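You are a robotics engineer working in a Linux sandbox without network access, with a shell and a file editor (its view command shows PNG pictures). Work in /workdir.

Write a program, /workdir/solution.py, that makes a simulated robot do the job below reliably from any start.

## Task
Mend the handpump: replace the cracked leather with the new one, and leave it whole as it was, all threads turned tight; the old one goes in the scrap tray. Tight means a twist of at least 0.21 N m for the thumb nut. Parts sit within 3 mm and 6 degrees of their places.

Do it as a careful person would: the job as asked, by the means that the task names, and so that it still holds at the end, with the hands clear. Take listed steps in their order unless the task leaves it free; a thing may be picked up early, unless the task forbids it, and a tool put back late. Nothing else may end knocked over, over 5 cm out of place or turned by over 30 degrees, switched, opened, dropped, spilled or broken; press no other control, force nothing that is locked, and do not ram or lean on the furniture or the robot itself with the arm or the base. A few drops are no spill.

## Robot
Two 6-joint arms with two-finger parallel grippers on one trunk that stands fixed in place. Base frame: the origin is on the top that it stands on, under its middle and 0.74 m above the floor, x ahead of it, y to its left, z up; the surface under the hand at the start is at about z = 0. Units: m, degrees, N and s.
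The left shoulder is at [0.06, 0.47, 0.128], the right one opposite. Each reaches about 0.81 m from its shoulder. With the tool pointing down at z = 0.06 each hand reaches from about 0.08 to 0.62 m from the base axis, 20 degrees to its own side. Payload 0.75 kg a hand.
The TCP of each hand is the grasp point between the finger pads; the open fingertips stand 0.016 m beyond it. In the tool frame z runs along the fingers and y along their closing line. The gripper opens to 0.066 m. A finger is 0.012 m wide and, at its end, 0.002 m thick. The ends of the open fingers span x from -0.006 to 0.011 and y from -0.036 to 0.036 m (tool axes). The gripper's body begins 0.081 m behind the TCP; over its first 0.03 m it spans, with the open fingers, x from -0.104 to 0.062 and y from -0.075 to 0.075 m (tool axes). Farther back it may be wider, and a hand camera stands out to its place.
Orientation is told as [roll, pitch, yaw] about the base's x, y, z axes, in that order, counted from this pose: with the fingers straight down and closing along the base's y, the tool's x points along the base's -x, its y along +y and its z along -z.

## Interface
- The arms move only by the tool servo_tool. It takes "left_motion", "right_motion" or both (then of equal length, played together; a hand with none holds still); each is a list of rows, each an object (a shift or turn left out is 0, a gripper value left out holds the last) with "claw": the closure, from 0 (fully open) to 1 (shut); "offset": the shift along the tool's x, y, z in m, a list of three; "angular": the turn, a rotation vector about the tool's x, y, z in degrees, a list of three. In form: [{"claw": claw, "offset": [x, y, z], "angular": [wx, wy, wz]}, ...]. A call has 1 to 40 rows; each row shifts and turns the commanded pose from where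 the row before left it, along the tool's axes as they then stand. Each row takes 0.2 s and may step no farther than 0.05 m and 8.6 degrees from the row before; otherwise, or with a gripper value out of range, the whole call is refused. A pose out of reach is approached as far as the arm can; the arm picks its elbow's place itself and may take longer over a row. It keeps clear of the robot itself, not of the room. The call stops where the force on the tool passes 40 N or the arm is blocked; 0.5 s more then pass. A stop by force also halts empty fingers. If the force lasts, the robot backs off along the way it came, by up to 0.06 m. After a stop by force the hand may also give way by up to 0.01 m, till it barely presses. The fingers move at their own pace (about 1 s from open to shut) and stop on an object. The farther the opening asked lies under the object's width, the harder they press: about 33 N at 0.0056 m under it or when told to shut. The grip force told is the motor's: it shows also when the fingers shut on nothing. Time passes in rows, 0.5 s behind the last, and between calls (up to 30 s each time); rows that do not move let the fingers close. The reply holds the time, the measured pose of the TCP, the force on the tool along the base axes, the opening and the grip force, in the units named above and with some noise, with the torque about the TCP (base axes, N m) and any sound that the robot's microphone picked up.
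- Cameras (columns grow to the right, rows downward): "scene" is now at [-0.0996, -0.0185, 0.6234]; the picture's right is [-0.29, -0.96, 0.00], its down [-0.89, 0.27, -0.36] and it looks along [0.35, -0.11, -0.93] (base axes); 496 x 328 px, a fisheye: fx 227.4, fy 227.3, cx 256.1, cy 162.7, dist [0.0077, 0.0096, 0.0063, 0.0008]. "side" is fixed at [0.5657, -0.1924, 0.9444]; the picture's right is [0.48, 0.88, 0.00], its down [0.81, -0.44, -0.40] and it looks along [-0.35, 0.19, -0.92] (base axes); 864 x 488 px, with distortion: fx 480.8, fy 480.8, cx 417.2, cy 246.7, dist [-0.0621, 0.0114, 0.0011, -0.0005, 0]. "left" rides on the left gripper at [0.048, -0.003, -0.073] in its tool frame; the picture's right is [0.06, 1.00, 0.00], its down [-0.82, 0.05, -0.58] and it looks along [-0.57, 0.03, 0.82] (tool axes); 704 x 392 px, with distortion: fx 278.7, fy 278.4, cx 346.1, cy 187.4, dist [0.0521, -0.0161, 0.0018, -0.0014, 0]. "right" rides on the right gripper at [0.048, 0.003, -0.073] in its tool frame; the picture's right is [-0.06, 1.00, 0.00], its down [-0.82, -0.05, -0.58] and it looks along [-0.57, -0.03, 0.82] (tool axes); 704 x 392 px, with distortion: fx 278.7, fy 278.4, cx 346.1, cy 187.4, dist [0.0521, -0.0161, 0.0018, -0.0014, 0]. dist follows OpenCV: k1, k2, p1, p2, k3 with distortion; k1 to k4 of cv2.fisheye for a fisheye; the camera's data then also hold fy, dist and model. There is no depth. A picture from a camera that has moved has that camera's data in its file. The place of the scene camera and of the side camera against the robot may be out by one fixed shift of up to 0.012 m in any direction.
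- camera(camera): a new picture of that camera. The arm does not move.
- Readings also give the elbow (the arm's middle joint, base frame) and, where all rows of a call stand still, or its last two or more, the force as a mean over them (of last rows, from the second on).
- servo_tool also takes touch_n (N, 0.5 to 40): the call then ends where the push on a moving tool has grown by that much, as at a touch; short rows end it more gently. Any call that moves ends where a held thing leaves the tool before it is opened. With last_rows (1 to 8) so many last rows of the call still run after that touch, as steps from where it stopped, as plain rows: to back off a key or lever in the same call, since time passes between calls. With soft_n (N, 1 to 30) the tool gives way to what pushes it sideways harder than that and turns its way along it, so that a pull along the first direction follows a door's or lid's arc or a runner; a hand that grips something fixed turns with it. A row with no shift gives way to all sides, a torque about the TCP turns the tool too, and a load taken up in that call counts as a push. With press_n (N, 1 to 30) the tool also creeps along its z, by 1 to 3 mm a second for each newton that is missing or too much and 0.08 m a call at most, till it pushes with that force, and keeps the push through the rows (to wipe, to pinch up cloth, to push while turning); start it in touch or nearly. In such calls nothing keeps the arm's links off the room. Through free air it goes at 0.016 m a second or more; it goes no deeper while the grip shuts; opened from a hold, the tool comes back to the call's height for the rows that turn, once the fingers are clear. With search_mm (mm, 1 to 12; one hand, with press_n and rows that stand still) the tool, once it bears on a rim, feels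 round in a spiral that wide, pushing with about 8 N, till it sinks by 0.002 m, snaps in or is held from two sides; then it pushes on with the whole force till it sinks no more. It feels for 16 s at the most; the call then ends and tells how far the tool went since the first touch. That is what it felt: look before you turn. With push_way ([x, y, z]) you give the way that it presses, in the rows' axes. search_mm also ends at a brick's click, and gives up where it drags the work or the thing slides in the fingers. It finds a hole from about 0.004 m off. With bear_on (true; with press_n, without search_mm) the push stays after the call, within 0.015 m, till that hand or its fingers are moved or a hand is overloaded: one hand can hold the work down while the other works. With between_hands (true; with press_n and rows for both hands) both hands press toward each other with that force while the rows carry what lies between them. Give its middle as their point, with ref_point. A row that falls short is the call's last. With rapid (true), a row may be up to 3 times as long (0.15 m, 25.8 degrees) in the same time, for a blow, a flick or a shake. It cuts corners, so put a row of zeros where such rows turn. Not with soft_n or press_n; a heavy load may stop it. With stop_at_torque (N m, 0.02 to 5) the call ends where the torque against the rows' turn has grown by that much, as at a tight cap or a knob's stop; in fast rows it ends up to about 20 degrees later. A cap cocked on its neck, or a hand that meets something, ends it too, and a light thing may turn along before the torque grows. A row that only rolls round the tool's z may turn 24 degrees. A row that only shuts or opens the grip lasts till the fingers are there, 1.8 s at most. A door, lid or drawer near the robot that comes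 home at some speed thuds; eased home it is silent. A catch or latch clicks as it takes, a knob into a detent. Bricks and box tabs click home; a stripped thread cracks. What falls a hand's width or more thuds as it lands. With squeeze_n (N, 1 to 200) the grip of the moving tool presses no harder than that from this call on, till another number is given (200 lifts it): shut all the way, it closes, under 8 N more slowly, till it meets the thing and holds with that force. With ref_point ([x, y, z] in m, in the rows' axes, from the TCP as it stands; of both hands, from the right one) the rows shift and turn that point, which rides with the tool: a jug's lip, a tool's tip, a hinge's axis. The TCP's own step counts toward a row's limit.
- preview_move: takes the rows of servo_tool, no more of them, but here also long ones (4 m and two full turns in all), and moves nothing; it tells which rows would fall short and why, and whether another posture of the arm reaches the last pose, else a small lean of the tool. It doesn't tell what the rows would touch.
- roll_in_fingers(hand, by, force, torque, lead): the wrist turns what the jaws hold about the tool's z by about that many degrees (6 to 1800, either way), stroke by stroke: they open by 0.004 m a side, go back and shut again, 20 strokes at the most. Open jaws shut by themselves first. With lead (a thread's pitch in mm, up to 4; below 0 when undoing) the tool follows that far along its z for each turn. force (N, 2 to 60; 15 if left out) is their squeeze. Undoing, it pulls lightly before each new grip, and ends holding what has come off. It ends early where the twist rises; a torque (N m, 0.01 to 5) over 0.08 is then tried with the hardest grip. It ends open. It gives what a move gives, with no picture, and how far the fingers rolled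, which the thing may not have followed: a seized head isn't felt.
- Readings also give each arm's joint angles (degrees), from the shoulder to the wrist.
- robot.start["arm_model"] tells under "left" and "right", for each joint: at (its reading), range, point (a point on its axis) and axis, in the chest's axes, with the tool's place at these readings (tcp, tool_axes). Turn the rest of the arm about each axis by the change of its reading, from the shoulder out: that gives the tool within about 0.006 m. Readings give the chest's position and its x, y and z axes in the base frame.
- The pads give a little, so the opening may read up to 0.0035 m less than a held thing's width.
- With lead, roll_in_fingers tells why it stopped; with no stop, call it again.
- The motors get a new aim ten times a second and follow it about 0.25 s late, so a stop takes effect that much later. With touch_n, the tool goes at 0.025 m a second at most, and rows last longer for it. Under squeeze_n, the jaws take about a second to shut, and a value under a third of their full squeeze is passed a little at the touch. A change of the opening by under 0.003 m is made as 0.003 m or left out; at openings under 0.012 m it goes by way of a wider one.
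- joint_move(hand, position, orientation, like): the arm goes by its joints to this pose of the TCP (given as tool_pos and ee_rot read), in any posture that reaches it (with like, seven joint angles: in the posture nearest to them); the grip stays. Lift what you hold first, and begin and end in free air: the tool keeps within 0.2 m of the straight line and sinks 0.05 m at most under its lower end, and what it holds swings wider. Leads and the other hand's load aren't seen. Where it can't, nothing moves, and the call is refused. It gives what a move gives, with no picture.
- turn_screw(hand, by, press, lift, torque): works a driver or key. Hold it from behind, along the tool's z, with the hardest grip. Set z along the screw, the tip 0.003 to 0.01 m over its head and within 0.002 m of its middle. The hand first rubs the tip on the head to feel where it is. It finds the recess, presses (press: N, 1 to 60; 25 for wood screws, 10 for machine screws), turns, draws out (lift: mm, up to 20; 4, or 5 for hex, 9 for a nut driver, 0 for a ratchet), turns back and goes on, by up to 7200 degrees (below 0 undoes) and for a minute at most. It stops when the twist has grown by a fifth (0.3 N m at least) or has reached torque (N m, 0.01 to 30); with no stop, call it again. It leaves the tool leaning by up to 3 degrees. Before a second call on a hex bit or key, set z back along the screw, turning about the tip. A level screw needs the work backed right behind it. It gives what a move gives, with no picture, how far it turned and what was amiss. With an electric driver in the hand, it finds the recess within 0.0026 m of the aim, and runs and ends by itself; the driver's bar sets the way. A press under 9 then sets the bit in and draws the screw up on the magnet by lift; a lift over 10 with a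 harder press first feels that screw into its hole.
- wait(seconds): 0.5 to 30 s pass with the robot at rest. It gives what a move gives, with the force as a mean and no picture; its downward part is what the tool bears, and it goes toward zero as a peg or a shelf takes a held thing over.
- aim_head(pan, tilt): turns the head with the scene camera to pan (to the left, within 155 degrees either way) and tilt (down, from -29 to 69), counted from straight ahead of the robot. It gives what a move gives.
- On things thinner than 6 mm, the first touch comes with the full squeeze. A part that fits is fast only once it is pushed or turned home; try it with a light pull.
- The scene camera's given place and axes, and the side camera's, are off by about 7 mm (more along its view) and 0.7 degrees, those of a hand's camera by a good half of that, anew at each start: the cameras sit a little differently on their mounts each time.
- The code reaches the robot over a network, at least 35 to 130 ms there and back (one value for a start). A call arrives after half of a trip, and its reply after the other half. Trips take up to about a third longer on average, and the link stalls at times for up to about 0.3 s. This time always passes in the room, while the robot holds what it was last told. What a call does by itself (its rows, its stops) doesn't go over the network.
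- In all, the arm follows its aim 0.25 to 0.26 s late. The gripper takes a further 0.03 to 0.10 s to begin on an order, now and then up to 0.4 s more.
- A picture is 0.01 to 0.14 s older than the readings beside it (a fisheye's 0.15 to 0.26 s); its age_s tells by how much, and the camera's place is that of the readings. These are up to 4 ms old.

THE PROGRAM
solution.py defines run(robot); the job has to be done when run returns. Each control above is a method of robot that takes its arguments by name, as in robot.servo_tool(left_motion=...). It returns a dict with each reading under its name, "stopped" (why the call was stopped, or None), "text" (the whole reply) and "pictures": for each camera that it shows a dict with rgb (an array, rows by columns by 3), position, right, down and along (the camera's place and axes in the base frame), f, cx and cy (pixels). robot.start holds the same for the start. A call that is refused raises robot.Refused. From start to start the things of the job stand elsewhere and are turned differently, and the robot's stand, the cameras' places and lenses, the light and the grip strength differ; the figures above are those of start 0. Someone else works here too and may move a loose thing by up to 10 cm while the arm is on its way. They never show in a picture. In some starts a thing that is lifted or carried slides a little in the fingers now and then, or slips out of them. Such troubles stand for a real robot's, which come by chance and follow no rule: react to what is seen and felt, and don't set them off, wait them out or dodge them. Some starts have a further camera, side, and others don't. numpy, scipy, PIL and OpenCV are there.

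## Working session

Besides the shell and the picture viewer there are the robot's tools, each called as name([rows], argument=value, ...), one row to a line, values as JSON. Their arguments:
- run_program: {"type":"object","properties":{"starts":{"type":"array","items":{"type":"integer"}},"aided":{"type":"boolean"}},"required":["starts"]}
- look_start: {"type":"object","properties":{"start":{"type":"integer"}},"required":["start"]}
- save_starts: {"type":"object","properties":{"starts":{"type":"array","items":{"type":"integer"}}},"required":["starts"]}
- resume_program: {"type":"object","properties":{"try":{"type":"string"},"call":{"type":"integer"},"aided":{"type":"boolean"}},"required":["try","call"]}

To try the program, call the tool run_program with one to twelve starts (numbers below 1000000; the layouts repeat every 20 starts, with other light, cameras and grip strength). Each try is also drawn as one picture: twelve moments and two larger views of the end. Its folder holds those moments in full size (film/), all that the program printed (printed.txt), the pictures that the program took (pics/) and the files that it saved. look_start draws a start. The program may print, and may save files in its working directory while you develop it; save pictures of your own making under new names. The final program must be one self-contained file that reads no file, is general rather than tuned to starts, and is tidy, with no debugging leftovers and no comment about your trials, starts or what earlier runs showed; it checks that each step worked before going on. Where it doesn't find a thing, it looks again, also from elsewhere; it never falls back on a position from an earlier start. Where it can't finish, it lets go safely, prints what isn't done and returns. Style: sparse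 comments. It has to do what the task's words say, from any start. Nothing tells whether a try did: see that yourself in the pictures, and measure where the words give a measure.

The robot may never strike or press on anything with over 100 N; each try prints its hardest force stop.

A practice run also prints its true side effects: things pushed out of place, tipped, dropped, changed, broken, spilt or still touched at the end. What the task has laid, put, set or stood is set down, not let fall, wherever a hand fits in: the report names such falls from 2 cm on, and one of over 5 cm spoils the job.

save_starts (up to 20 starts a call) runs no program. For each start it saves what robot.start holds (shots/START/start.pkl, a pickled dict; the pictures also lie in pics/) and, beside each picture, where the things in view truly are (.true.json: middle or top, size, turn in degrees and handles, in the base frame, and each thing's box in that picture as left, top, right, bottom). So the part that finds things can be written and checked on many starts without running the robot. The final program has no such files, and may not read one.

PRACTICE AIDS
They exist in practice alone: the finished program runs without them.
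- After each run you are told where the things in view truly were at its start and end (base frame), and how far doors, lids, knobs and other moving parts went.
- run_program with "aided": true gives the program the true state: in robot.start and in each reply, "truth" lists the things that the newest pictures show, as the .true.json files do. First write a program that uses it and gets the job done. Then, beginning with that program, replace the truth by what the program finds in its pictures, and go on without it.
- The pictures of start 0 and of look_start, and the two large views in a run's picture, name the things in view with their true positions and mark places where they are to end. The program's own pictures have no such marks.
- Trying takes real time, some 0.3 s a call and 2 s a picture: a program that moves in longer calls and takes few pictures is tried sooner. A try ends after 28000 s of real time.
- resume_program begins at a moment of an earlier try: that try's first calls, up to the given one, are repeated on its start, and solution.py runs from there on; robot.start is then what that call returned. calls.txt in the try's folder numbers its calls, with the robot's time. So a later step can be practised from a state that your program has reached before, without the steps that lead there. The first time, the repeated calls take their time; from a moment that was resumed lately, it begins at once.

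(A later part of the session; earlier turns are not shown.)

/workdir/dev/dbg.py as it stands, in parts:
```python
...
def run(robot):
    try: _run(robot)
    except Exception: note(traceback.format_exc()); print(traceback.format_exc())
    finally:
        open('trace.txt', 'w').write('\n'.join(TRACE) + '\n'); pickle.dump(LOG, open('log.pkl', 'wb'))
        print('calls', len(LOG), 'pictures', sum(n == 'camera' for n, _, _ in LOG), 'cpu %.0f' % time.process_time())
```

run_program(starts=[1], aided=true)

```text
start 1: the program ran to its end; ended at 914 s after 519 calls; force stops 0; side effects: lift pump worn is still touched; lift pump worn does not stay where it was left; picture: runs/010_start1/film.png
truly, at the start (base frame, m): new leather middle [0.278, -0.088, 0.023], turned -93.0 degrees; pump barrel middle [0.254, 0.1, 0.09], turned -90.0 degrees; thumb nut middle [0.275, 0.164, 0.15], turned -90.0 degrees; thumb nut middle [0.275, 0.036, 0.15], turned -90.0 degrees; lift pump scrap top [0.145, -0.215, 0.004], turned -68.0 degrees; pump plunger middle [0.275, 0.1, 0.117], slid to -0.0 (shut 0.0, open 0.04); peg board middle [0.278, -0.088, 0.012], turned -93.0 degrees; handpump leaflet middle [0.452, -0.259, 0.133], turned -97.0 degrees; scrap tray middle [0.145, -0.215, 0.013], turned -68.0 degrees
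truly, at the end (base frame, m): new leather middle [0.278, -0.088, 0.023], turned -93.0 degrees; valve weight middle [0.125, 0.101, 0.012], turned -100.0 degrees; pump barrel middle [0.465, 0.241, 0.06], turned -90.0 degrees; thumb nut middle [0.226, 0.283, 0.008], turned 0.0 degrees; thumb nut middle [0.124, 0.0, 0.008], turned -9.0 degrees; cracked leather middle [0.142, -0.218, 0.04], turned 40.0 degrees; lift pump scrap top [0.145, -0.215, 0.004], turned -68.0 degrees; scrap tray middle [0.145, -0.215, 0.013], turned -68.0 degrees; peg board middle [0.278, -0.088, 0.012], turned -93.0 degrees; handpump leaflet middle [0.452, -0.259, 0.133], turned -97.0 degrees; pump plunger middle [0.486, 0.241, 0.088], slid to 0.0008 (shut 0.0, open 0.04)
truly, parts that move: pump plunger slides from 0 (shut) to 40 (open) mm: -0 at the start, -0 to 0.9 on the way, 0.8 at the end
retry: the barrel does not go down into its place
retry: the barrel does not go down into its place
retry: the cracked leather is not seen where it should be
retry: the cracked leather is not seen where it should be
retry: the cracked leather is not seen where it should be
retry: the cracked leather is not seen where it should be
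Traceback (most recent call last):
  File "solution.py", line 1568, in run
    try: _run(robot)
         ~~~~^^^^^^^
  File "solution.py", line 1492, in run
    job.mend()
    ~~~~~~~~^^
  File "solution.py", line 1460, in mend
    self.persist(self.carry, self.cracked, self.tray)
    ~~~~~~~~~~~~^^^^^^^^^^^^^^^^^^^^^^^^^^^^^^^^^^^^^
  File "solution.py", line 1443, in persist
    return step(*arguments)
  File "solution.py", line 1520, in g
    try: r = f(self, *a, **k)
             ~^^^^^^^^^^^^^^^
  File "solution.py", line 1394, in carry
    self.put(thing.holder, thing, goal, entry)
    ~~~~~~~~^^^^^^^^^^^^^^^^^^^^^^^^^^^^^^^^^^
  File "solution.py", line 1520, in g
    try: r = f(self, *a, **k)
             ~^^^^^^^^^^^^^^^
  File "solution.py", line 1366, in put
    self.see(arm, thing)
    ~~~~~~~~^^^^^^^^^^^^
  File "solution.py", line 1328, in see
    raise Trouble(f'the {thing.name} is not seen where it should be')
<run_path>.Trouble: the cracked leather is not seen where it should be

calls 519 pictures 123 cpu 77
```

```bash
cd /workdir && wc -l src/*.py | tail -1; cat > dev/tr.sh <<'E'
#!/bin/bash
# tr.sh RUN FROM TO [grep -v pattern]
awk -v a=$2 -v b=$3 '{n=substr($1,2)+0; if(n>=a&&n<=b) print}' /workdir/runs/$1*/trace.txt | grep -Ev "${4:-^$}" | sed -E 's/\[ +/[/g; s/ +\]/]/g; s/([0-9.]) +/\1 /g; s/\. / /g; s/\.\]/]/g; s/, None\)/)/g' | cut -c1-${W:-200}
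E
chmod +x dev/tr.sh; dev/tr.sh 010 0 135
```

```text
 1466 total
#0 survey t=0
#2 open 0.066 F[1.6, -2.2, 2.7] T[0.12, 0.13, -0.02] w66.0 g0
#3 learn mount s0.92 n160 u1.1 [-0.3 0.1 1 -0.2 -0.2 -0.1] 
#5 learn mount s0.94 n165 u0.7 [0.1 -0.2 0 -0.1 -0.1 -0.1] 
#6 open 0.066 F[1.2, 3.2, 2.8] T[-0.05, 0.1, 0.02] w66.0 g0
#7 learn mount s0.93 n154 u1.3 [1.6 1.1 -4.2 -0 0.1 0.1] 
#9 learn mount s0.72 n119 u0.2 [-0 0 -0 0 0 -0] 
#12 fit pump s0.60 n116 u0.5 d [-1.4 -2.4 0 0 -0 0.3] at [288.6 93.6 -1] tilt 0.0 [([0.254, 0.1, 0.09], 0), (None, None), ([0.452, -0.259, 0.133], 0), ([0.275, 0.1, 0.117], None, -0.0)]
#12 fit leaflet s0.45 n60 u1.8 d [5.1 4.9 0.1 -0 0 -7] at [174 -365.1 0.1] tilt 0.0 [([0.452, -0.259, 0.133], 0)]
#12 fit leaflet s0.19 n42 u2.3 d [-7.2 -11.2 0.1 0.1 -0.1 -1.6] at [131.6 -519.2 0.1] tilt 0.1 [([0.452, -0.259, 0.133], 0)]
#12 fit leaflet s0.13 n19 u0.8 d [-0.8 -0.6 0 0 0 3.9] at [156.1 -232.6 0] tilt 0.0 [([0.452, -0.259, 0.133], 0)]
#12 fit scrap tray s0.57 n19 u0.7 d [-1.7 0.6 -0 -0 -0 3] at [-138.9 -321.4 -0] tilt 0.0 [([0.145, -0.215, 0.013], 0)]
#12 fit peg board s0.51 n11 u0.3 d [1 1.8 0 -0 -0 0.3] at [1.8 -194.2 0] tilt 0.0 
#12 fit peg board s0.01 n2 u0.2 d [0.9 -0 0 0 0 -0] at [433.8 -130 0] tilt 0.0 
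#13 drive right 1 [-67.9 -84.7 252.9] miss [12.8 -6 7.2] q [73 17 64 -5 80 13]
#14 learn camera s0.82 n337 u1.7 [16 -1.9 6.3 0.4 -4 2.6] 
#15 drive right 1 [-44 -75.6 237.9] miss [-1.5 0.5 0.3] q [71 19 64 -1 78 14]
#16 learn camera s0.80 n376 u0.6 [-0.3 -0.1 -0.3 -0 -0 0.1] 
#17 drive right 1 [-35.1 -523.4 321.2] miss [1.9 2.1 -0.8] q [14 -31 100 1 109 14]
#18 drive left 1 [-37.6 24.4 289.1] miss [0.6 1.1 2.9] q [63 10 64 -1 106 22]
#19 learn camera s0.86 n308 u2.3 [14.1 -2.6 6.3 0.7 0.7 -0.7] 
#20 drive left 1 [17.3 40 297.1] miss [-0.6 1.3 0.5] q [56 11 63 0 105 -45]
#21 learn camera s0.82 n286 u0.6 [-0.4 -0 -0.4 0 0 0.1] 
#21 seek new leather t=42
#21 seek peg board t=42
#21 scan peg board  1 t=42
#22 drive left 1 [-35.1 323.6 322.7] miss [2.4 -0.8 -1.5] q [15 -31 100 1 109 15]
#23 drive right 1 [-39.8 -213.7 193.9] miss [8.4 -5.2 4.2] q [63 7 88 2 87 25]
#24 learn camera s0.78 n193 u1.0 [-0.4 0.4 -0.8 -0.1 -0 0.1] 
#25 fit peg board s0.70 n63 u0.9 d [-0.9 -2.5 -0.8 0.2 0.2 -3.2] at [3.9 -187.7 -0.8] tilt 0.2 [([0.278, -0.088, 0.012], 0)]
#26 learn camera s0.81 n201 u0.4 [0 0.1 -0 -0 0 0] 
#26 fit new leather s0.96 n40 u0.2 d [-0.5 -0.2 0.2 0 -0 0] at [3.5 -187.9 19.3] tilt 0.2 [([0.278, -0.088, 0.023], 0)]
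#26 undo left thumb nut t=55
#27 open 0.046 F[3.5, -1.2, 3.0] T[-0.02, 0.01, 0.0] w45.9 g0
#28 drive right 1 [-31.1 -525 321.6] miss [1.3 3.2 -1.4] q [14 -30 100 1 110 14]
#29 drive left 1 [-2.9 59.9 195.7] miss [2.9 4.1 6.4] q [57 4 92 -1 84 16]
#30 learn camera s0.79 n228 u0.7 [-0.2 -0.5 0.1 0.1 0.1 -0.1] 
#30 fit left thumb nut s0.59 n48 u0.1 d [-0 -0 0 -0 0 0] at [-0 64 142] tilt 0.0 [([0.275, 0.164, 0.15], 0), ([0.275, 0.036, 0.15], 0)]
#30 fit left thumb nut s0.60 n48 u0.1 d [-0.1 -0.1 0.1 -0.1 0.2 0] at [-0.1 63.9 142.1] tilt 0.2 [([0.275, 0.164, 0.15], 0), ([0.275, 0.036, 0.15], 0)]
#31 settle 1 [-0.6 0.3 -1.3 0.1 -0.3 -0.3]
#32 twist 165 -> 164.6 aim 165.0 F[3.2, -4.3, -0.6] T[-0.01, -0.09, 0.03] w45.9 g0 None
#34 settle 2 [0.8 0.3 0.5 -0 -0 -0]
#35 learn camera s0.74 n135 u1.6 [-1.9 0.1 -0.1 0 -0 -0] 
#35 fit left thumb nut s0.74 n81 u0.1 d [0 -0 -0.1 -0 -0 0] at [-0.1 63.9 142] tilt 0.2 [([0.275, 0.164, 0.15], 0), ([0.275, 0.036, 0.15], 0)]
#37 settle 2 [-0.2 -0.1 0.8 -0.1 0.2 -0]
#38 open 0 F[0.5, -1.2, -3.9] T[0.16, 0.02, 0.0] w28.2 g33
#39 twist 135 -> 135.2 aim 134.8 F[2.1, -4.3, 0.2] T[0.37, 0.22, -0.04] w28.2 g33 None
#40 twist -165 -> -164.0 aim -165.0 F[1.2, -3.4, 0.0] T[0.27, 0.0, 0.0] w28.2 g33 None
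#41 open 0.046 F[2.8, -4.5, 0.2] T[0.16, 0.11, -0.05] w46.2 g0
#42 twist 165 -> 164.3 aim 165.0 F[1.5, -1.5, -1.2] T[0.14, 0.03, -0.01] w46.2 g0 None
#44 settle 2 [-1.1 0.6 -0.9 0.3 0.4 -0.3]
#45 learn camera s0.70 n142 u0.3 [-0 0 -0.1 -0 -0 -0] 
#45 fit left thumb nut s0.79 n84 u0.5 d [0 0 1 0 -0 -0] at [-0.1 63.9 143] tilt 0.2 [([0.275, 0.164, 0.151], 0), ([0.275, 0.036, 0.15], 0)]
#49 settle 4 [-0 -0.8 1.4 -0.1 0.2 -0.1]
#50 open 0 F[-2.9, 4.4, -0.1] T[-0.31, -0.07, 0.0] w28.5 g32
#51 twist 134 -> 134.5 aim 134.3 F[0.3, -1.4, 0.3] T[0.48, 0.09, -0.01] w28.5 g33 None
#52 twist -165 -> -164.3 aim -165.0 F[-3.1, 2.4, -0.4] T[-0.03, -0.27, -0.03] w28.5 g33 None
#53 open 0.046 F[-1.0, 1.2, -2.3] T[-0.07, -0.04, -0.01] w46.5 g0
#54 twist 165 -> 164.4 aim 165.0 F[-1.7, 0.8, -1.2] T[-0.11, -0.15, 0.01] w46.5 g0 None
#54 settle 0 [-0.7 0.3 -0 0.3 0.3 -0]
#55 learn camera s0.70 n129 u0.6 [0.1 0.1 -0.1 0 0 0] 
#55 fit left thumb nut s0.76 n83 u0.5 d [0 0 1 0 -0 -0] at [-0.1 64 144] tilt 0.1 [([0.275, 0.164, 0.152], 0), ([0.275, 0.036, 0.15], 0)]
#57 settle 2 [-0.3 -0.2 0.1 0.2 0.1 -0.1]
#58 open 0 F[-0.9, -1.4, 0.2] T[-0.01, 0.08, 0.02] w28.5 g33
#59 twist 135 -> 136.0 aim 135.4 F[0.3, -4.9, 1.5] T[0.03, 0.12, -0.07] w28.5 g33 None
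#60 twist -165 -> -164.4 aim -165.0 F[-0.3, -3.0, 5.9] T[0.02, -0.15, -0.04] w28.5 g33 None
#61 open 0.046 F[1.0, -3.1, 1.6] T[0.08, 0.09, 0.05] w45.6 g0
#62 twist 165 -> 164.2 aim 165.0 F[0.8, -1.2, -0.7] T[0.02, -0.03, -0.02] w45.6 g0 None
#63 settle 1 [-0 -0.9 -0.5 0 0.2 0.5]
#64 learn camera s0.73 n129 u0.9 [-0.2 -0.1 0.1 -0 -0 -0] 
#64 fit left thumb nut s0.72 n79 u0.6 d [-0 -0 1.2 -0 0 -0] at [-0.1 64 145.2] tilt 0.2 [([0.275, 0.164, 0.153], 0), ([0.275, 0.036, 0.15], 0)]
#65 settle 1 [0.3 -0.2 -0.5 0.2 0.2 0.2]
#66 open 0 F[-2.0, 3.0, 3.3] T[-0.05, 0.02, 0.01] w28.5 g33
#67 twist 135 -> 135.3 aim 135.2 F[-4.3, 6.2, 0.9] T[-0.38, 0.0, -0.04] w28.5 g33 None
#68 twist -165 -> -164.7 aim -165.0 F[-4.9, 7.8, 3.4] T[-0.08, -0.1, -0.04] w28.5 g33 None
#69 open 0.046 F[-1.0, 0.6, 1.4] T[0.07, 0.03, 0.02] w45.6 g0
#70 twist 165 -> 164.2 aim 165.0 F[-2.7, 3.7, -0.7] T[-0.01, -0.04, 0.0] w45.6 g0 None
#70 settle 0 [0 0.8 0.1 -0 0 0.1]
#71 learn camera s0.69 n128 u0.6 [-0.2 -0.1 0.1 0 0 0] 
#71 fit left thumb nut s0.71 n79 u0.5 d [-0 -0 1.1 0 0 -0] at [-0.1 63.9 146.2] tilt 0.2 [([0.275, 0.164, 0.155], 0), ([0.275, 0.036, 0.15], 0)]
#71 settle 0 [-0.2 0.4 0.3 0.1 -0.1 -0.1]
#72 open 0 F[-1.6, 4.2, 3.0] T[-0.08, 0.01, 0.0] w28.5 g32
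#73 twist 135 -> 135.3 aim 135.0 F[-1.6, 3.3, 6.1] T[-0.18, -0.04, -0.05] w28.5 g33 None
#74 twist -165 -> -164.3 aim -165.0 F[1.7, 0.3, 7.4] T[0.16, 0.26, -0.02] w28.2 g34 None
#75 open 0.046 F[1.0, -1.1, 1.6] T[0.1, 0.0, 0.01] w46.2 g0
#76 twist 165 -> 164.4 aim 165.0 F[-0.9, 0.5, 1.0] T[0.18, 0.09, 0.03] w46.2 g0 None
#77 settle 1 [-0.5 0.7 -0.1 -0 0 0.6]
#78 learn camera s0.70 n130 u0.6 [-0.1 0.1 -0.1 -0 0 -0] 
#78 fit left thumb nut s0.74 n83 u0.7 d [0.1 -0 1.4 0 -0 -0.1] at [0 63.9 147.6] tilt 0.2 [([0.275, 0.164, 0.156], 0), ([0.275, 0.036, 0.15], 0)]
#78 settle 0 [-0.6 -0 -0.1 0.1 -0.1 -0.2]
#79 open 0 F[-1.2, -2.1, 0.7] T[-0.01, -0.08, -0.03] w28.5 g33
#80 twist 135 -> 134.9 aim 134.7 F[-0.3, 0.9, 0.1] T[-0.45, -0.04, -0.02] w28.5 g33 None
#81 twist -165 -> -164.5 aim -165.0 F[1.0, -4.0, 1.0] T[-0.02, 0.28, -0.02] w28.2 g33 None
#82 open 0.046 F[-0.7, -0.2, -0.4] T[-0.12, -0.15, 0.02] w46.2 g0
#83 twist 165 -> 164.2 aim 165.0 F[-0.7, 0.6, 0.2] T[-0.04, -0.08, -0.03] w46.2 g0 None
#84 settle 1 [-0.6 -0.3 -0.9 -0.3 -0.2 0.2]
#85 learn camera s0.71 n133 u0.7 [-0.1 -0.1 0.2 0 0 -0] 
#85 fit left thumb nut s0.78 n87 u0.5 d [-0.1 0 0.9 -0 -0.1 -0] at [-0.1 64 148.5] tilt 0.1 [([0.275, 0.164, 0.157], 0), ([0.275, 0.036, 0.15], 0)]
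#86 settle 1 [0.4 0.5 -1 -0.2 -0.3 0.2]
#87 open 0 F[2.7, -4.0, 3.5] T[0.37, -0.05, -0.04] w28.5 g33
#88 twist 135 -> 135.2 aim 134.9 F[1.0, -1.6, 3.1] T[-0.01, 0.05, -0.06] w28.5 g33 None
#89 twist -165 -> -164.8 aim -165.0 F[1.8, -1.7, 1.5] T[0.09, 0.04, 0.01] w28.2 g34 None
#90 open 0.046 F[-1.1, 1.7, -0.5] T[-0.19, -0.09, -0.02] w46.2 g0
#91 twist 165 -> 164.2 aim 165.0 F[1.1, 0.3, 0.7] T[0.08, 0.04, -0.01] w46.2 g0 None
#91 settle 0 [0.7 0.8 -1 -0.2 -0.1 0.1]
#92 learn camera s0.70 n127 u0.8 [0.2 0.1 -0.1 0 0 0] 
#92 fit left thumb nut s0.77 n89 u0.5 d [-0.1 -0 1 -0 -0 0] at [-0.2 63.9 149.5] tilt 0.2 [([0.275, 0.164, 0.158], 0), ([0.275, 0.036, 0.15], 0)]
#92 settle 0 [0.3 0.1 -0.8 -0.1 -0.3 -0.1]
#93 open 0 F[-0.9, 0.8, -0.2] T[-0.18, -0.08, -0.03] w28.2 g33
#94 twist 135 -> 135.1 aim 135.0 F[1.6, -0.7, 3.3] T[0.0, 0.06, -0.02] w28.2 g33 None
#95 twist -165 -> -164.7 aim -165.0 F[0.0, 0.5, 0.7] T[-0.07, -0.01, 0.01] w28.2 g33 None
#96 open 0.046 F[-1.1, 2.4, -1.6] T[-0.16, -0.14, 0.01] w46.2 g0
#97 twist 165 -> 164.2 aim 165.0 F[-1.3, 1.7, -1.2] T[-0.14, -0.08, 0.02] w46.2 g0 None
#97 settle 0 [1 0.4 -0.8 -0.2 -0.3 0.1]
#98 learn camera s0.72 n129 u0.5 [-0.1 -0 -0.1 0 -0 0] 
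#98 fit left thumb nut s0.77 n89 u0.2 d [-0.1 -0.1 0.1 -0 0 0] at [-0.3 63.8 149.6] tilt 0.2 [([0.275, 0.164, 0.158], 0), ([0.275, 0.036, 0.15], 0)]
#99 settle 1 [-0.4 -0 -0.5 -0.1 -0.2 0]
#100 open 0 F[0.2, -1.6, 1.2] T[0.23, 0.13, -0.02] w28.2 g33
#101 twist 135 -> 135.2 aim 135.3 F[0.2, 0.5, -0.3] T[0.0, -0.01, 0.01] w28.2 g33 None
#102 twist -165 -> -164.5 aim -165.0 F[-1.0, 0.2, 0.4] T[0.01, 0.04, -0.01] w28.2 g33 None
#103 open 0.046 F[1.7, -2.2, 2.3] T[0.15, 0.13, 0.0] w46.2 g0
#104 twist 0 -> -0.9 aim -0.0 F[-1.1, 1.4, -0.8] T[0.06, 0.04, -0.02] w46.2 g0 None
#105 carry left thumb nut aside t=197
#105 plan left lean 0
#105 take left left thumb nut [0 0 21] t=197
#106 open 0.046 F[1.7, -1.3, -3.1] T[-0.19, -0.09, 0.02] w46.2 g0
#109 drive left 3 [0.8 64.6 206.5] miss [-1 -0.7 -0.8] q [56 2 91 -0 84 116]
#109 settle 0 [-1 -0.7 -0.9 -0.1 0.1 -0.3]
#110 learn camera s0.97 n82 u0.7 [-0.1 0.3 -0.4 0 0.1 0] 
#110 fit left thumb nut s0.81 n65 u0.7 d [0.5 0.1 -0.1 -0.1 0.1 -0] at [0.2 63.9 149.4] tilt 0.3 [([0.275, 0.164, 0.158], 0), ([0.275, 0.036, 0.15], 0)]
#112 settle 2 [0.1 -0.6 0.2 0.1 0 -0]
#113 learn camera s0.95 n79 u0.5 [-0.1 0.1 0.1 0 0 0] 
#113 fit left thumb nut s0.72 n67 u0.2 d [0.1 0.1 -0.3 0 -0 0] at [0.3 64 149.2] tilt 0.3 [([0.275, 0.164, 0.158], 0), ([0.275, 0.036, 0.15], 0)]
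#115 settle 2 [-0.2 0.7 -0.9 0.1 0 0]
#116 learn camera s0.93 n76 u0.6 [-0.1 0.1 0.2 0 0 -0] 
#116 fit left thumb nut s0.72 n76 u0.1 d [-0 0 0.2 -0 0 -0] at [0.3 64 149.3] tilt 0.3 [([0.275, 0.164, 0.158], 0), ([0.275, 0.036, 0.15], 0)]
#118 settle 2 [0.6 -0.1 0.6 0 -0.1 -0]
#119 open 0 F[0.9, -1.8, 5.6] T[0.13, 0.05, 0.0] w29.1 g33
#127 push h/lag/side/F -32.3/-2.3/0.1/-5 -28.2/-3.2/0.1/-4 -24.4/-4.4/0.1/-4 -20.0/-5.0/0.1/-6 -14.3/-4.3/0.2/-5 -9.9/-4.9/0.2/-4 -4.8/-4.8/0.4/-5 0.9/-4.1/1.1/-6
#128 fit left thumb nut s0.51 n55 u1.0 d [-0.1 0.6 0.5 0.5 0 -0] at [1.1 63.7 184.8] tilt 0.3 [([0.276, 0.164, 0.193], 0), ([0.275, 0.036, 0.15], 0)]
#128 fit left thumb nut s0.51 n54 u0.6 d [-0.2 0.6 0.6 0.5 -0.2 0.3] at [1.1 63.8 184.7] tilt 0.2 [([0.276, 0.164, 0.193], 0), ([0.275, 0.036, 0.15], 0)]
#128 learn camera s0.90 n98 u0.5 [-0.2 0.1 -0.2 0 0 0] 
#128 put left left thumb nut aside 0.0 t=232
#131 drive left 3 [-47.4 181.1 55.4] miss [-0.4 -0.7 0.9] q [50 -9 136 0 52 110]
#132 fit left thumb nut s0.59 n64 u0.1 d [-0.1 0 0.1 -0 -0.3 -0] at [-46.7 181.2 34.8] tilt 0.2 [([0.226, 0.281, 0.043], 1), ([0.275, 0.036, 0.15], 0)]
#132 fit left thumb nut s0.60 n64 u0.2 d [-0.2 -0 0.2 0 -0.3 -1.1] at [-46.6 181.3 34.7] tilt 0.3 [([0.226, 0.281, 0.043], 1), ([0.275, 0.036, 0.15], 0)]
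#132 learn camera s0.78 n21 u0.2 [-0 0.2 -0.2 0 0 -0] NO
#133 settle 1 [-0.3 0.8 -1 0.3 0.2 0.4]
#134 fit left thumb nut s0.64 n69 u0.1 d [-0 0 -0 -0.1 -0.2 -0.1] at [-47.4 181 13] tilt 0.2 [([0.225, 0.281, 0.021], 1), ([0.275, 0.036, 0.15], 0)]
#134 fit left thumb nut s0.65 n69 u0.3 d [-0.1 0.1 0.1 -0.2 -0.4 -1.4] at [-47.4 181.1 12.9] tilt 0.2 [([0.225, 0.281, 0.021], 1), ([0.275, 0.036, 0.15], 0)]
#134 learn camera s0.98 n13 u0.2 [0 0.2 -0.1 0 0 -0] NO
  File "solution.py", line 1568, in run
    try: _run(robot)
         ~~~~^^^^^^^
  File "solution.py", line 1492, in run
    job.mend()
    ~~~~~~~~^^
  File "solution.py", line 1460, in mend
    self.persist(self.carry, self.cracked, self.tray)
    ~~~~~~~~~~~~^^^^^^^^^^^^^^^^^^^^^^^^^^^^^^^^^^^^^
  File "solution.py", line 1443, in persist
    return step(*arguments)
  File "solution.py", line 1520, in g
    try: r = f(self, *a, **k)
             ~^^^^^^^^^^^^^^^
  File "solution.py", line 1394, in carry
    self.put(thing.holder, thing, goal, entry)
    ~~~~~~~~^^^^^^^^^^^^^^^^^^^^^^^^^^^^^^^^^^
  File "solution.py", line 1520, in g
    try: r = f(self, *a, **k)
             ~^^^^^^^^^^^^^^^
  File "solution.py", line 1366, in put
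    self.see(arm, thing)
    ~~~~~~~~^^^^^^^^^^^^
  File "solution.py", line 1328, in see
    raise Trouble(f'the {thing.name} is not seen where it should be')
<run_path>.Trouble: the cracked leather is not seen where it should be
```

```bash
cd /workdir && sed -i 's/traceback.format_exc()); print(traceback.format_exc())/traceback.format_exc().replace("\\n", " | ")[-600:]); print(traceback.format_exc()[-700:])/' dev/dbg.py && dev/tr.sh 010 135 519 'learn|twist|open|settle [0-4] |fit.* s0\.[6-9]|fit.* s1' | grep '^#' | W=230 cut -c1-230
```

```text
#143 push h/lag/side/F 10.0/-0.9/0.2/2 7.9/-1.0/0.7/2 6.2/-0.7/0.7/3 3.6/-1.3/0.5/4 3.1/0.2/0.2/1 0.2/-0.7/1.8/3 -0.3/0.8/1.7/15 -0.7/2.4/1.4/22 -1.5/3.6/1.2/24
#148 undo right thumb nut t=262
#152 drive left 3 [0.2 -61.7 201.1] miss [-0.3 -2 1] q [64 26 58 -0 95 107]
#176 settle 5 [-0.1 0.6 0.1 0.7 0.4 0]
#229 carry right thumb nut aside t=407
#229 plan left lean 0
#229 take left right thumb nut [0 0 21] t=407
#231 drive left 1 [-0.6 -64.8 205.4] miss [0.5 1.2 0.2] q [65 26 58 -0 94 -10]
#235 fit right thumb nut s0.57 n54 u0.2 d [0 -0.1 0.2 0 -0 -0] at [0.3 -64.1 148.9] tilt 0.0 [([0.226, 0.283, 0.008], 0), ([0.275, 0.036, 0.158], 0)]
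#235 fit right thumb nut s0.57 n54 u0.1 d [0.1 -0.1 0.2 0.1 -0.1 -0] at [0.3 -64.1 148.9] tilt 0.2 [([0.226, 0.283, 0.008], 0), ([0.275, 0.036, 0.158], 0)]
#242 settle 5 [-0.5 0.6 -0.8 0.1 -0.3 0.2]
#251 push h/lag/side/F -30.7/-0.7/0.5/-5 -25.6/-0.6/0.4/-4 -20.2/-0.2/1.2/-5 -15.3/-0.3/1.5/-4 -7.6/2.4/0.8/-5 -3.3/1.7/1.0/-4 1.5/1.5/0.9/-6 6.8/1.8/0.7/-5
#252 put left right thumb nut aside 0.0 t=436
#254 drive left 2 [-149.4 -98.3 63.1] miss [-1.1 -1.1 -5.8] q [83 27 83 -0 67 8]
#266 push h/lag/side/F 8.9/-1.4/0.2/-0 9.0/0.8/1.3/-2 7.5/1.3/1.7/-0 2.7/-1.6/0.4/3 2.5/0.2/0.1/0 -0.1/-0.4/0.4/3 -0.7/1.0/1.0/12 -0.8/3.0/1.0/15 -0.8/5.0/1.0/15
#271 carry barrel aside t=465
#271 plan left lean 0
#271 take left barrel [2 0 147] t=465
#274 drive left 2 [0.6 -0.3 234.5] miss [1.4 0.4 -3.8] q [61 13 71 0 94 61]
#294 push h/lag/side/F -52.6/-3.6/2.0/-7 -45.9/-1.9/0.8/-8 -41.3/-2.3/1.0/-8 -37.2/-3.2/1.2/-6 -31.5/-2.5/0.4/-8 -26.5/-2.5/1.1/-8 -19.6/-0.6/0.9/-9 -16.2/-2.2/0.9/-9 -11.9/-2.9/1.0/-9 -7.6/-3.6/1.5/-
#295 put left barrel aside 0.0 t=501
#298 drive left 3 [212.9 138.6 174.2] miss [-1.1 0.3 7.7] q [29 26 64 1 89 28]
#306 push h/lag/side/F 10.1/0.1/0.7/-2 9.0/1.0/0.7/-6 9.3/3.3/0.7/-3
#307 TROUBLE the barrel does not go down into its place
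#307 TROUBLE the barrel does not go down into its place
#307 carry barrel aside t=523
#307 put left barrel aside 0.0 t=523
#308 drive left 1 [212.6 139 182.8] miss [-0.7 -0.2 -0.9] q [29 25 64 0 89 29]
#313 fit barrel s0.42 n141 u0.6 d [-0.8 0.2 0.1 0.1 -0.2 0] at [211.7 139.2 12.5] tilt 0.5 [([0.465, 0.241, 0.075], 2)]
#313 fit barrel s0.50 n168 u2.5 d [-2.6 2.2 -3.6 -0.9 -1.4 0.1] at [213.5 141.2 16.2] tilt 1.9 [([0.465, 0.241, 0.075], 2)]
#314 push h/lag/side/F 18.0/3.7/1.6/-8
#315 TROUBLE the barrel does not go down into its place
#315 TROUBLE the barrel does not go down into its place
#315 carry barrel aside t=532
#315 put left barrel aside 0.0 t=532
#316 drive left 1 [211.2 139.7 185.1] miss [1.6 -0.8 -6.7] q [28 25 63 2 90 29]
#317 fit barrel s0.57 n183 u1.5 d [0.3 1 0.7 -0.4 0.2 -0] at [210.2 139.6 41] tilt 0.6 [([0.463, 0.239, 0.101], 1)]
#328 push h/lag/side/F 10.4/-1.0/0.2/-2 8.3/-1.1/0.3/-5 7.3/-0.1/0.4/-3 4.6/-0.8/0.6/-1 2.9/-0.5/0.2/-1 0.5/-0.9/0.2/6 0.4/1.0/0.3/7 0.2/2.9/0.4/6 -1.6/3.1/0.7/10
#333 carry weight aside t=556
#333 plan left lean 0
#333 take left weight [-1.5 -2.6 27.5] t=556
#338 drive left 4 [-0.7 -3 113] miss [-0.8 0.3 -3.5] q [61 16 91 -0 71 -59]
#355 push h/lag/side/F -31.6/-1.6/0.1/-5 -27.8/-2.8/0.1/-6 -23.1/-3.1/0.3/-5 -18.0/-3.0/0.3/-5 -12.7/-2.7/0.6/-5 -7.8/-2.8/0.2/-5 -3.6/-3.6/0.5/-5 1.7/-3.3/0.3/-5
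#356 put left weight aside 0.0 t=594
#359 drive left 3 [-150.4 -1 64.4] miss [-1.4 -0.9 -2.2] q [81 10 110 -0 58 -39]
#371 push h/lag/side/F 9.7/-0.7/0.8/-0 8.2/-0.2/1.5/3 6.6/0.2/1.3/2 5.0/0.6/0.8/3 2.6/0.2/1.9/0 1.2/0.8/1.5/4 -0.7/0.9/1.3/6 -0.8/2.8/1.3/9 -0.8/4.8/1.5/20
#376 carry cracked leather scrap tray t=625
#376 seek scrap tray t=625
#376 scan scrap tray  1 t=625
#378 drive left 2 [-36.6 324.8 321.4] miss [1.9 -3 -0.9] q [14 -30 100 1 110 14]
#379 drive right 1 [-169.6 -361.5 225.8] miss [2.7 -2 0.6] q [78 -28 117 2 92 21]
#381 fit scrap tray s0.28 n38 u1.4 d [2.3 -3.7 -0.4 -0 0.1 6.4] at [-127.5 -316.1 -0.4] tilt 0.1 [([0.145, -0.215, 0.013], 0)]
#381 fit scrap tray s0.05 n8 u0.2 d [0.6 0.2 0.1 -0 0 1.5] at [-111.3 -372.2 0.1] tilt 0.0 [([0.145, -0.215, 0.013], 0)]
#382 drive right 1 [-30.2 -528.1 322.9] miss [2.1 4.6 -0.4] q [13 -30 100 1 109 13]
#385 fit scrap tray s0.58 n20 u0.7 d [-1.8 0.8 -0 -0 -0 3] at [-121.4 -328.2 -0] tilt 0.0 [([0.145, -0.215, 0.013], 0)]
#385 scan scrap tray  2 t=649
#386 drive right 1 [-152.8 -366.2 224.9] miss [3.4 -4.2 1.5] q [73 -28 118 2 92 16]
#388 fit scrap tray s0.23 n35 u0.9 d [1.3 0.9 0 -0.1 0.1 6.4] at [-129.1 -312.3 0] tilt 0.1 [([0.145, -0.215, 0.013], 0)]
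#388 fit scrap tray s0.02 n1 u0.2 d [0.4 0.4 0.1 -0 0 -0.1] at [-106 -369.7 0.1] tilt 0.0 [([0.145, -0.215, 0.013], 0)]
#389 drive right 1 [-171.9 -326.1 226.5] miss [0.2 1.1 -0.1] q [79 -22 113 3 90 81]
#391 fit scrap tray s0.26 n39 u1.1 d [3.1 -0.2 0.2 -0.1 0.2 6.5] at [-127.3 -316.4 0.2] tilt 0.2 [([0.145, -0.215, 0.013], 0)]
#392 drive right 1 [-28.5 -527.7 324.1] miss [0.8 3.9 -1.6] q [13 -30 100 2 110 14]
#395 fit scrap tray s0.52 n18 u0.6 d [-0.3 3.3 -0 -0 0 1.5] at [-119.9 -325.7 -0] tilt 0.0 [([0.145, -0.215, 0.013], 0)]
#395 scan scrap tray  2 t=668
#396 drive right 1 [-149.8 -366 225.2] miss [2 -1.8 1.2] q [73 -28 118 2 92 15]
#398 fit scrap tray s0.40 n36 u0.9 d [-0.1 1.4 0 -0.1 0 6.6] at [-129 -312.2 0] tilt 0.1 [([0.145, -0.215, 0.013], 0)]
#398 fit scrap tray s0.04 n6 u0.4 d [0.9 -0.1 0.1 -0 -0 2.5] at [-92.1 -364.8 0.1] tilt 0.1 [([0.145, -0.215, 0.013], 0)]
#399 drive right 1 [-172 -323.5 225.7] miss [1.5 0.9 0.5] q [79 -21 112 3 90 82]
#401 fit scrap tray s0.28 n39 u2.1 d [7.3 0.3 0.4 -0.1 0.5 -8.2] at [-127.6 -316.3 0.4] tilt 0.6 [([0.145, -0.215, 0.013], 0)]
#402 drive right 1 [-28.9 -526.7 323.5] miss [1.1 2.9 -1] q [13 -30 100 1 110 14]
#405 fit scrap tray s0.43 n16 u0.5 d [0.2 -0.1 -0 0 0 2.3] at [-125.6 -329.1 -0] tilt 0.0 [([0.145, -0.215, 0.013], 0)]
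#405 scan scrap tray  2 t=688
#406 drive right 1 [-155.4 -368.4 226.2] miss [2.1 -3 0.3] q [74 -29 118 2 92 16]
#408 fit scrap tray s0.25 n37 u0.9 d [-0.5 1.9 0.1 -0.1 0 6.4] at [-129 -312.3 0.1] tilt 0.1 [([0.145, -0.215, 0.013], 0)]
#408 fit scrap tray s0.07 n5 u0.1 d [-0.2 -0 -0.1 -0 0 0.3] at [-110.7 -374.2 -0.1] tilt 0.0 [([0.145, -0.215, 0.013], 0)]
#409 drive right 1 [-176.2 -327.4 225.7] miss [0.1 1.2 0.8] q [80 -22 113 3 90 82]
#411 fit scrap tray s0.27 n38 u1.0 d [1.5 -1.9 0.1 0 0 6.6] at [-127.1 -316 0.1] tilt 0.1 [([0.145, -0.215, 0.013], 0)]
#411 fit scrap tray s0.00 n1 u0.1 d [0.3 -0 0 0 0 -0.5] at [-131.3 -377.1 0] tilt 0.0 [([0.145, -0.215, 0.013], 0)]
#411 scan scrap tray  6 t=698
#412 drive right 1 [-188.8 -318.6 226.3] miss [-0.4 0.1 0.3] q [83 -21 112 3 90 86]
#414 fit scrap tray s0.30 n40 u1.1 d [2.7 -0.9 0 0 0.3 6.7] at [-127.2 -316.3 0] tilt 0.3 [([0.145, -0.215, 0.013], 0)]
#415 drive right 1 [-160.5 -275.3 227.6] miss [-1 -1.1 -0.6] q [78 -12 104 3 89 141]
#417 fit scrap tray s0.33 n40 u1.6 d [3.2 -4.1 0.3 0.3 0.2 6.5] at [-126.7 -316.5 0.3] tilt 0.3 [([0.145, -0.215, 0.013], 0)]
#417 fit scrap tray s0.09 n5 u0.3 d [1 0.3 0.1 0 0 -1] at [-110.8 -372.1 0.1] tilt 0.0 [([0.145, -0.215, 0.013], 0)]
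#418 drive right 1 [-166.3 -364.9 228.8] miss [-0.3 1.2 -2.4] q [75 -30 118 3 91 19]
#420 fit scrap tray s0.27 n38 u0.8 d [0.7 0.3 -0 -0.1 0 6.3] at [-129.1 -312.1 -0] tilt 0.1 [([0.145, -0.215, 0.013], 0)]
#420 fit scrap tray s0.02 n6 u0.3 d [1 0.3 -0 -0.1 0.1 -0] at [-110.8 -372.1 -0] tilt 0.2 [([0.145, -0.215, 0.013], 0)]
#421 drive right 1 [-115.1 -365.1 223.4] miss [-1.3 -1.3 3] q [63 -25 116 3 91 -55]
#423 fit scrap tray s0.51 n52 u1.8 d [-4.3 0.7 -1 -1.3 -0.6 6.6] at [-128.2 -314.7 -1] tilt 1.5 [([0.145, -0.215, 0.013], 0)]
#423 fit scrap tray s0.06 n3 u0.4 d [-0.1 0.5 0.1 -0 0 3.4] at [-171.9 -275.9 0.1] tilt 0.0 [([0.145, -0.215, 0.013], 0)]
#423 plan right lean 10
#423 take right cracked leather [0.7 1.2 15.9] t=716
#429 drive right 5 [-0.2 -0.5 86.5] miss [0.9 1.8 9.2] q [69 53 33 2 85 11]
#444 settle 7 [0.3 -0.8 -0.4 -0.3 0.4 0]
#452 push h/lag/side/F -29.1/0.9/0.8/-2 -22.9/2.1/0.1/-4 -22.1/-2.1/0.7/-3 -18.6/-3.6/0.8/-1 -5.2/4.8/0.2/-3 1.5/6.5/0.5/-2 6.2/6.2/0.5/-3
#453 put right cracked leather scrap tray 0.0 t=767
#458 drive right 5 [-126.5 -314.6 52.7] miss [-0.5 0.9 1.8] q [77 -9 137 -9 49 72]
#461 fit cracked leather s0.00 n0 u0.0 d [0 0 0 0 0 0] at [-127.8 -314.3 16.5] tilt 0.2 [([0.278, -0.088, 0.023], 0), ([0.144, -0.215, 0.018], 0)]
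#461 fit cracked leather s0.00 n0 u0.0 d [0 0 0 0 0 0] at [-127.8 -314.3 16.5] tilt 0.2 [([0.278, -0.088, 0.023], 0), ([0.144, -0.215, 0.018], 0)]
#462 fit cracked leather s0.00 n0 u0.0 d [0 0 0 0 0 0] at [-127.8 -314.3 16.5] tilt 0.2 [([0.278, -0.088, 0.023], 0), ([0.144, -0.215, 0.018], 0)]
#462 fit cracked leather s0.00 n0 u0.0 d [0 0 0 0 0 0] at [-127.8 -314.3 16.5] tilt 0.2 [([0.278, -0.088, 0.023], 0), ([0.144, -0.215, 0.018], 0)]
#462 TROUBLE the cracked leather is not seen where it should be
#462 TROUBLE the cracked leather is not seen where it should be
#463 carry cracked leather scrap tray t=791
#463 seek scrap tray t=791
#463 scan scrap tray  1 t=791
#464 drive right 1 [-177.3 -330.8 226.9] miss [0.8 1.4 -0.8] q [80 -24 114 3 90 63]
#465 fit cracked leather s0.48 n59 u1.6 d [1.4 0.1 -0.7 0.2 -3.5 -0] at [-183 -332.8 211.9] tilt 6.4 [([0.278, -0.088, 0.023], 0), ([0.094, -0.232, 0.213], 10)]
#465 fit cracked leather s0.49 n59 u0.5 d [1.5 0.1 -1 0.6 -3.4 0.7] at [-183.1 -332.8 212.1] tilt 6.4 [([0.278, -0.088, 0.023], 0), ([0.094, -0.232, 0.213], 10)]
#466 fit scrap tray s0.03 n1 u0.7 d [1.1 1.5 0 -0.1 0.1 4.3] at [-148.1 -319.2 0] tilt 0.1 [([0.145, -0.215, 0.013], 0)]
#467 drive right 1 [-27.3 -524.4 319.7] miss [-0.7 1 2.5] q [13 -29 100 2 110 14]
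#470 fit scrap tray s0.47 n16 u0.4 d [-1.1 0.7 -0 -0 0 1.8] at [-120.5 -327.6 -0] tilt 0.0 [([0.145, -0.215, 0.013], 0)]
#470 scan scrap tray  2 t=805
#471 drive right 1 [-150 -367.9 225.2] miss [1.9 -1.8 1.3] q [72 -28 118 2 92 15]
#472 fit cracked leather s0.48 n57 u0.2 d [0.1 -0.1 -0.2 -0.2 0.2 0.1] at [-153.3 -373.5 210.5] tilt 7.3 [([0.278, -0.088, 0.023], 0), ([0.122, -0.272, 0.211], 10)]
#472 fit cracked leather s0.44 n60 u0.6 d [-0.8 0.2 1.7 -1 -1.8 0.5] at [-153 -372.6 208.6] tilt 5.2 [([0.278, -0.088, 0.023], 0), ([0.122, -0.272, 0.211], 10)]
#474 drive right 1 [-170.2 -324 227.3] miss [-0.8 -0.6 -1] q [79 -22 112 3 90 82]
#475 fit cracked leather s0.49 n59 u0.1 d [-0 0 0 -0 0 0] at [-175.5 -324.4 212.4] tilt 6.6 [([0.278, -0.088, 0.023], 0), ([0.101, -0.225, 0.213], 10)]
#475 fit cracked leather s0.49 n60 u0.1 d [-0 0 0 -0 0 0.4] at [-175.5 -324.4 212.3] tilt 6.6 [([0.278, -0.088, 0.023], 0), ([0.101, -0.225, 0.213], 10)]
#476 fit scrap tray s0.52 n36 u2.4 d [8.2 -3.5 0.1 0.1 0.6 6.6] at [-127.3 -316 0.1] tilt 0.6 [([0.145, -0.215, 0.013], 0)]
#476 put right cracked leather scrap tray 0.0 t=815
#479 drive right 3 [-131.1 -317.7 55.7] miss [0.4 1.2 -0.2] q [66 -5 131 10 59 -132]
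#480 fit cracked leather s0.15 n35 u0.4 d [-0.3 0.1 0.2 -0.1 -1 0] at [-127.9 -318.8 40.2] tilt 1.3 [([0.278, -0.088, 0.023], 0), ([0.142, -0.219, 0.041], 3)]
#480 fit cracked leather s0.25 n46 u0.7 d [-1.3 -0.1 2 0.6 -3.8 0.6] at [-129.1 -319 38.5] tilt 4.2 [([0.278, -0.088, 0.023], 0), ([0.142, -0.219, 0.041], 3)]
#481 fit cracked leather s0.14 n35 u0.4 d [-0.3 0.1 0.2 -0.1 -0.9 0] at [-127.9 -318.8 40.1] tilt 1.3 [([0.278, -0.088, 0.023], 0), ([0.142, -0.219, 0.041], 3)]
#481 fit cracked leather s0.25 n46 u0.7 d [-1.3 -0.1 2.1 0.7 -3.5 0.7] at [-129.1 -319 38.3] tilt 3.9 [([0.278, -0.088, 0.023], 0), ([0.142, -0.219, 0.041], 3)]
#481 TROUBLE the cracked leather is not seen where it should be
#481 TROUBLE the cracked leather is not seen where it should be
#481 carry cracked leather scrap tray t=829
#481 seek scrap tray t=829
#481 scan scrap tray  1 t=829
#482 drive right 1 [-79.3 -301 227] miss [-0.1 -0.9 -1] q [62 -12 104 3 89 -135]
#483 fit cracked leather s0.49 n62 u0.0 d [-0 0 0 0 -0 0] at [-74.2 -300.9 212] tilt 7.3 [([0.278, -0.088, 0.023], 0), ([0.197, -0.201, 0.213], 11)]
#483 fit cracked leather s0.50 n62 u0.1 d [-0 -0 0 -0.1 -0 0.7] at [-74.2 -300.9 212] tilt 7.3 [([0.278, -0.088, 0.023], 0), ([0.197, -0.201, 0.213], 11)]
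#484 fit scrap tray s0.02 n1 u0.2 d [-0.1 -0.7 0 0 -0 -0.7] at [-106.4 -301.7 0] tilt 0.0 [([0.145, -0.215, 0.013], 0)]
#486 drive right 2 [-28.2 -525.9 322.8] miss [0.2 2.5 -0.6] q [14 -29 100 1 110 14]
#489 fit scrap tray s0.47 n16 u0.4 d [-1 0.8 -0 -0 0 1.8] at [-120.5 -327.5 -0] tilt 0.0 [([0.145, -0.215, 0.013], 0)]
#489 scan scrap tray  2 t=847
#490 drive right 1 [-150.3 -368.6 226.7] miss [2.2 -1 -0.2] q [72 -29 118 2 92 15]
#491 fit cracked leather s0.48 n58 u0.1 d [0 0 -0 -0.1 -0 0.1] at [-153.8 -374 211.5] tilt 7.3 [([0.278, -0.088, 0.023], 0), ([0.122, -0.272, 0.212], 10)]
#491 fit cracked leather s0.49 n59 u0.1 d [0 0 -0 -0.1 -0.1 0.6] at [-153.8 -374 211.5] tilt 7.2 [([0.278, -0.088, 0.023], 0), ([0.122, -0.272, 0.212], 10)]
#493 drive right 1 [-171 -325.3 225.4] miss [0.1 0.7 1.2] q [78 -22 113 3 90 81]
#494 fit cracked leather s0.48 n60 u0.1 d [0 0 -0 0.1 0.1 -0] at [-176.5 -325.7 210.1] tilt 7.2 [([0.278, -0.088, 0.023], 0), ([0.1, -0.226, 0.211], 10)]
#494 fit cracked leather s0.51 n61 u0.0 d [0 -0 -0.1 0 0.1 0] at [-176.5 -325.7 210.2] tilt 7.2 [([0.278, -0.088, 0.023], 0), ([0.1, -0.226, 0.211], 10)]
#495 fit scrap tray s0.53 n36 u2.3 d [8.1 -0.6 0.2 -0.1 0.6 -8.3] at [-127.4 -316 0.2] tilt 0.6 [([0.145, -0.215, 0.013], 0)]
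#495 put right cracked leather scrap tray 0.0 t=857
#498 drive right 3 [-129.9 -316.2 55.8] miss [-0.8 -0.4 -0.3] q [66 -5 131 10 58 -134]
#499 fit cracked leather s0.18 n38 u1.1 d [-0.5 0.1 -0.7 0 -2.8 0] at [-127.3 -316.8 40.9] tilt 2.9 [([0.278, -0.088, 0.023], 0), ([0.143, -0.217, 0.041], 3)]
#499 fit cracked leather s0.28 n48 u0.7 d [-1.4 0.3 1.1 -0.9 -5.4 0.1] at [-128.3 -317.3 39.3] tilt 5.5 [([0.278, -0.088, 0.023], 0), ([0.143, -0.217, 0.041], 3)]
#500 fit cracked leather s0.18 n38 u1.1 d [-0.5 0.1 -0.7 0 -2.9 0.1] at [-127.3 -317 40.8] tilt 2.9 [([0.278, -0.088, 0.023], 0), ([0.143, -0.217, 0.041], 3)]
#500 fit cracked leather s0.29 n48 u0.7 d [-1.4 0.3 1 -0.9 -5.3 0.1] at [-128.3 -317.4 39.2] tilt 5.4 [([0.278, -0.088, 0.023], 0), ([0.143, -0.217, 0.041], 3)]
#500 TROUBLE the cracked leather is not seen where it should be
#500 TROUBLE the cracked leather is not seen where it should be
#500 carry cracked leather scrap tray t=871
#500 seek scrap tray t=871
#500 scan scrap tray  1 t=871
#501 drive right 1 [-79.6 -301.9 225.7] miss [0.2 0 0.3] q [62 -12 104 3 89 -135]
#502 fit cracked leather s0.48 n62 u0.1 d [-0 0 0 0.1 0 -0] at [-74.5 -301.8 210.6] tilt 7.0 [([0.278, -0.088, 0.023], 0), ([0.197, -0.202, 0.211], 10)]
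#502 fit cracked leather s0.49 n62 u0.1 d [-0.1 0 0.2 0.2 -0.2 -0.1] at [-74.5 -301.8 210.5] tilt 6.9 [([0.278, -0.088, 0.023], 0), ([0.197, -0.202, 0.211], 10)]
#503 fit scrap tray s0.03 n1 u0.3 d [-0.7 -0.6 0 0 -0.1 -2.1] at [-107.1 -301.6 0] tilt 0.1 [([0.145, -0.215, 0.013], 0)]
#505 drive right 2 [-29 -525.8 322.2] miss [1 2.4 0.1] q [14 -30 100 1 110 14]
#508 fit scrap tray s0.45 n15 u0.4 d [-1.1 0.7 -0 -0 0 1.6] at [-120.6 -327.6 -0] tilt 0.0 [([0.145, -0.215, 0.013], 0)]
#508 scan scrap tray  2 t=889
#509 drive right 1 [-150.4 -367.8 227.7] miss [2.3 -2 -1.2] q [72 -28 117 2 92 14]
#510 fit cracked leather s0.46 n57 u0.2 d [0.1 -0 -0.2 -0.1 0.2 0] at [-154 -373.1 212.7] tilt 7.3 [([0.278, -0.088, 0.023], 0), ([0.122, -0.272, 0.213], 10)]
#510 fit cracked leather s0.44 n58 u0.6 d [-0.9 0.3 1.9 -0.9 -2 0.3] at [-153.7 -372.1 210.6] tilt 5.1 [([0.278, -0.088, 0.023], 0), ([0.122, -0.272, 0.213], 10)]
#512 drive right 1 [-170.9 -326.2 224.6] miss [0 1.4 1.9] q [79 -22 113 3 90 81]
#513 fit cracked leather s0.47 n59 u0.0 d [0 0 0 0 0.1 -0] at [-176.9 -326.1 209.8] tilt 7.0 [([0.278, -0.088, 0.023], 0), ([0.1, -0.227, 0.211], 10)]
#513 fit cracked leather s0.49 n59 u0.0 d [0 0 0 -0 0 -0.1] at [-176.8 -326.1 209.8] tilt 7.0 [([0.278, -0.088, 0.023], 0), ([0.1, -0.227, 0.211], 10)]
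#514 fit scrap tray s0.56 n37 u2.4 d [8.3 -3.4 0.1 0.1 0.6 6.6] at [-127.2 -315.9 0.1] tilt 0.6 [([0.145, -0.215, 0.013], 0)]
#514 put right cracked leather scrap tray 0.0 t=898
#517 drive right 3 [-130.7 -316.4 55.1] miss [0.1 -0 0.3] q [66 -4 131 10 59 -134]
#518 fit cracked leather s0.16 n35 u0.8 d [-0.4 0.2 -0.3 0 -1.9 0] at [-127.9 -317.6 40.2] tilt 2.1 [([0.278, -0.088, 0.023], 0), ([0.142, -0.218, 0.04], 3)]
#518 fit cracked leather s0.26 n46 u0.7 d [-1.5 0.1 1.8 -0 -5 0.8] at [-129.3 -318 38.2] tilt 5.2 [([0.278, -0.088, 0.023], 0), ([0.142, -0.218, 0.04], 3)]
#519 fit cracked leather s0.16 n35 u0.8 d [-0.3 0.2 -0.4 0.1 -1.9 0] at [-127.9 -317.7 40.2] tilt 2.1 [([0.278, -0.088, 0.023], 0), ([0.142, -0.218, 0.04], 3)]
#519 fit cracked leather s0.26 n46 u0.7 d [-1.5 0.1 1.8 0.1 -4.9 1] at [-129.3 -318.1 38.1] tilt 5.1 [([0.278, -0.088, 0.023], 0), ([0.142, -0.218, 0.04], 3)]
#519 TROUBLE the cracked leather is not seen where it should be
#519 TROUBLE the cracked leather is not seen where it should be
#519 Traceback (most recent call last):
```

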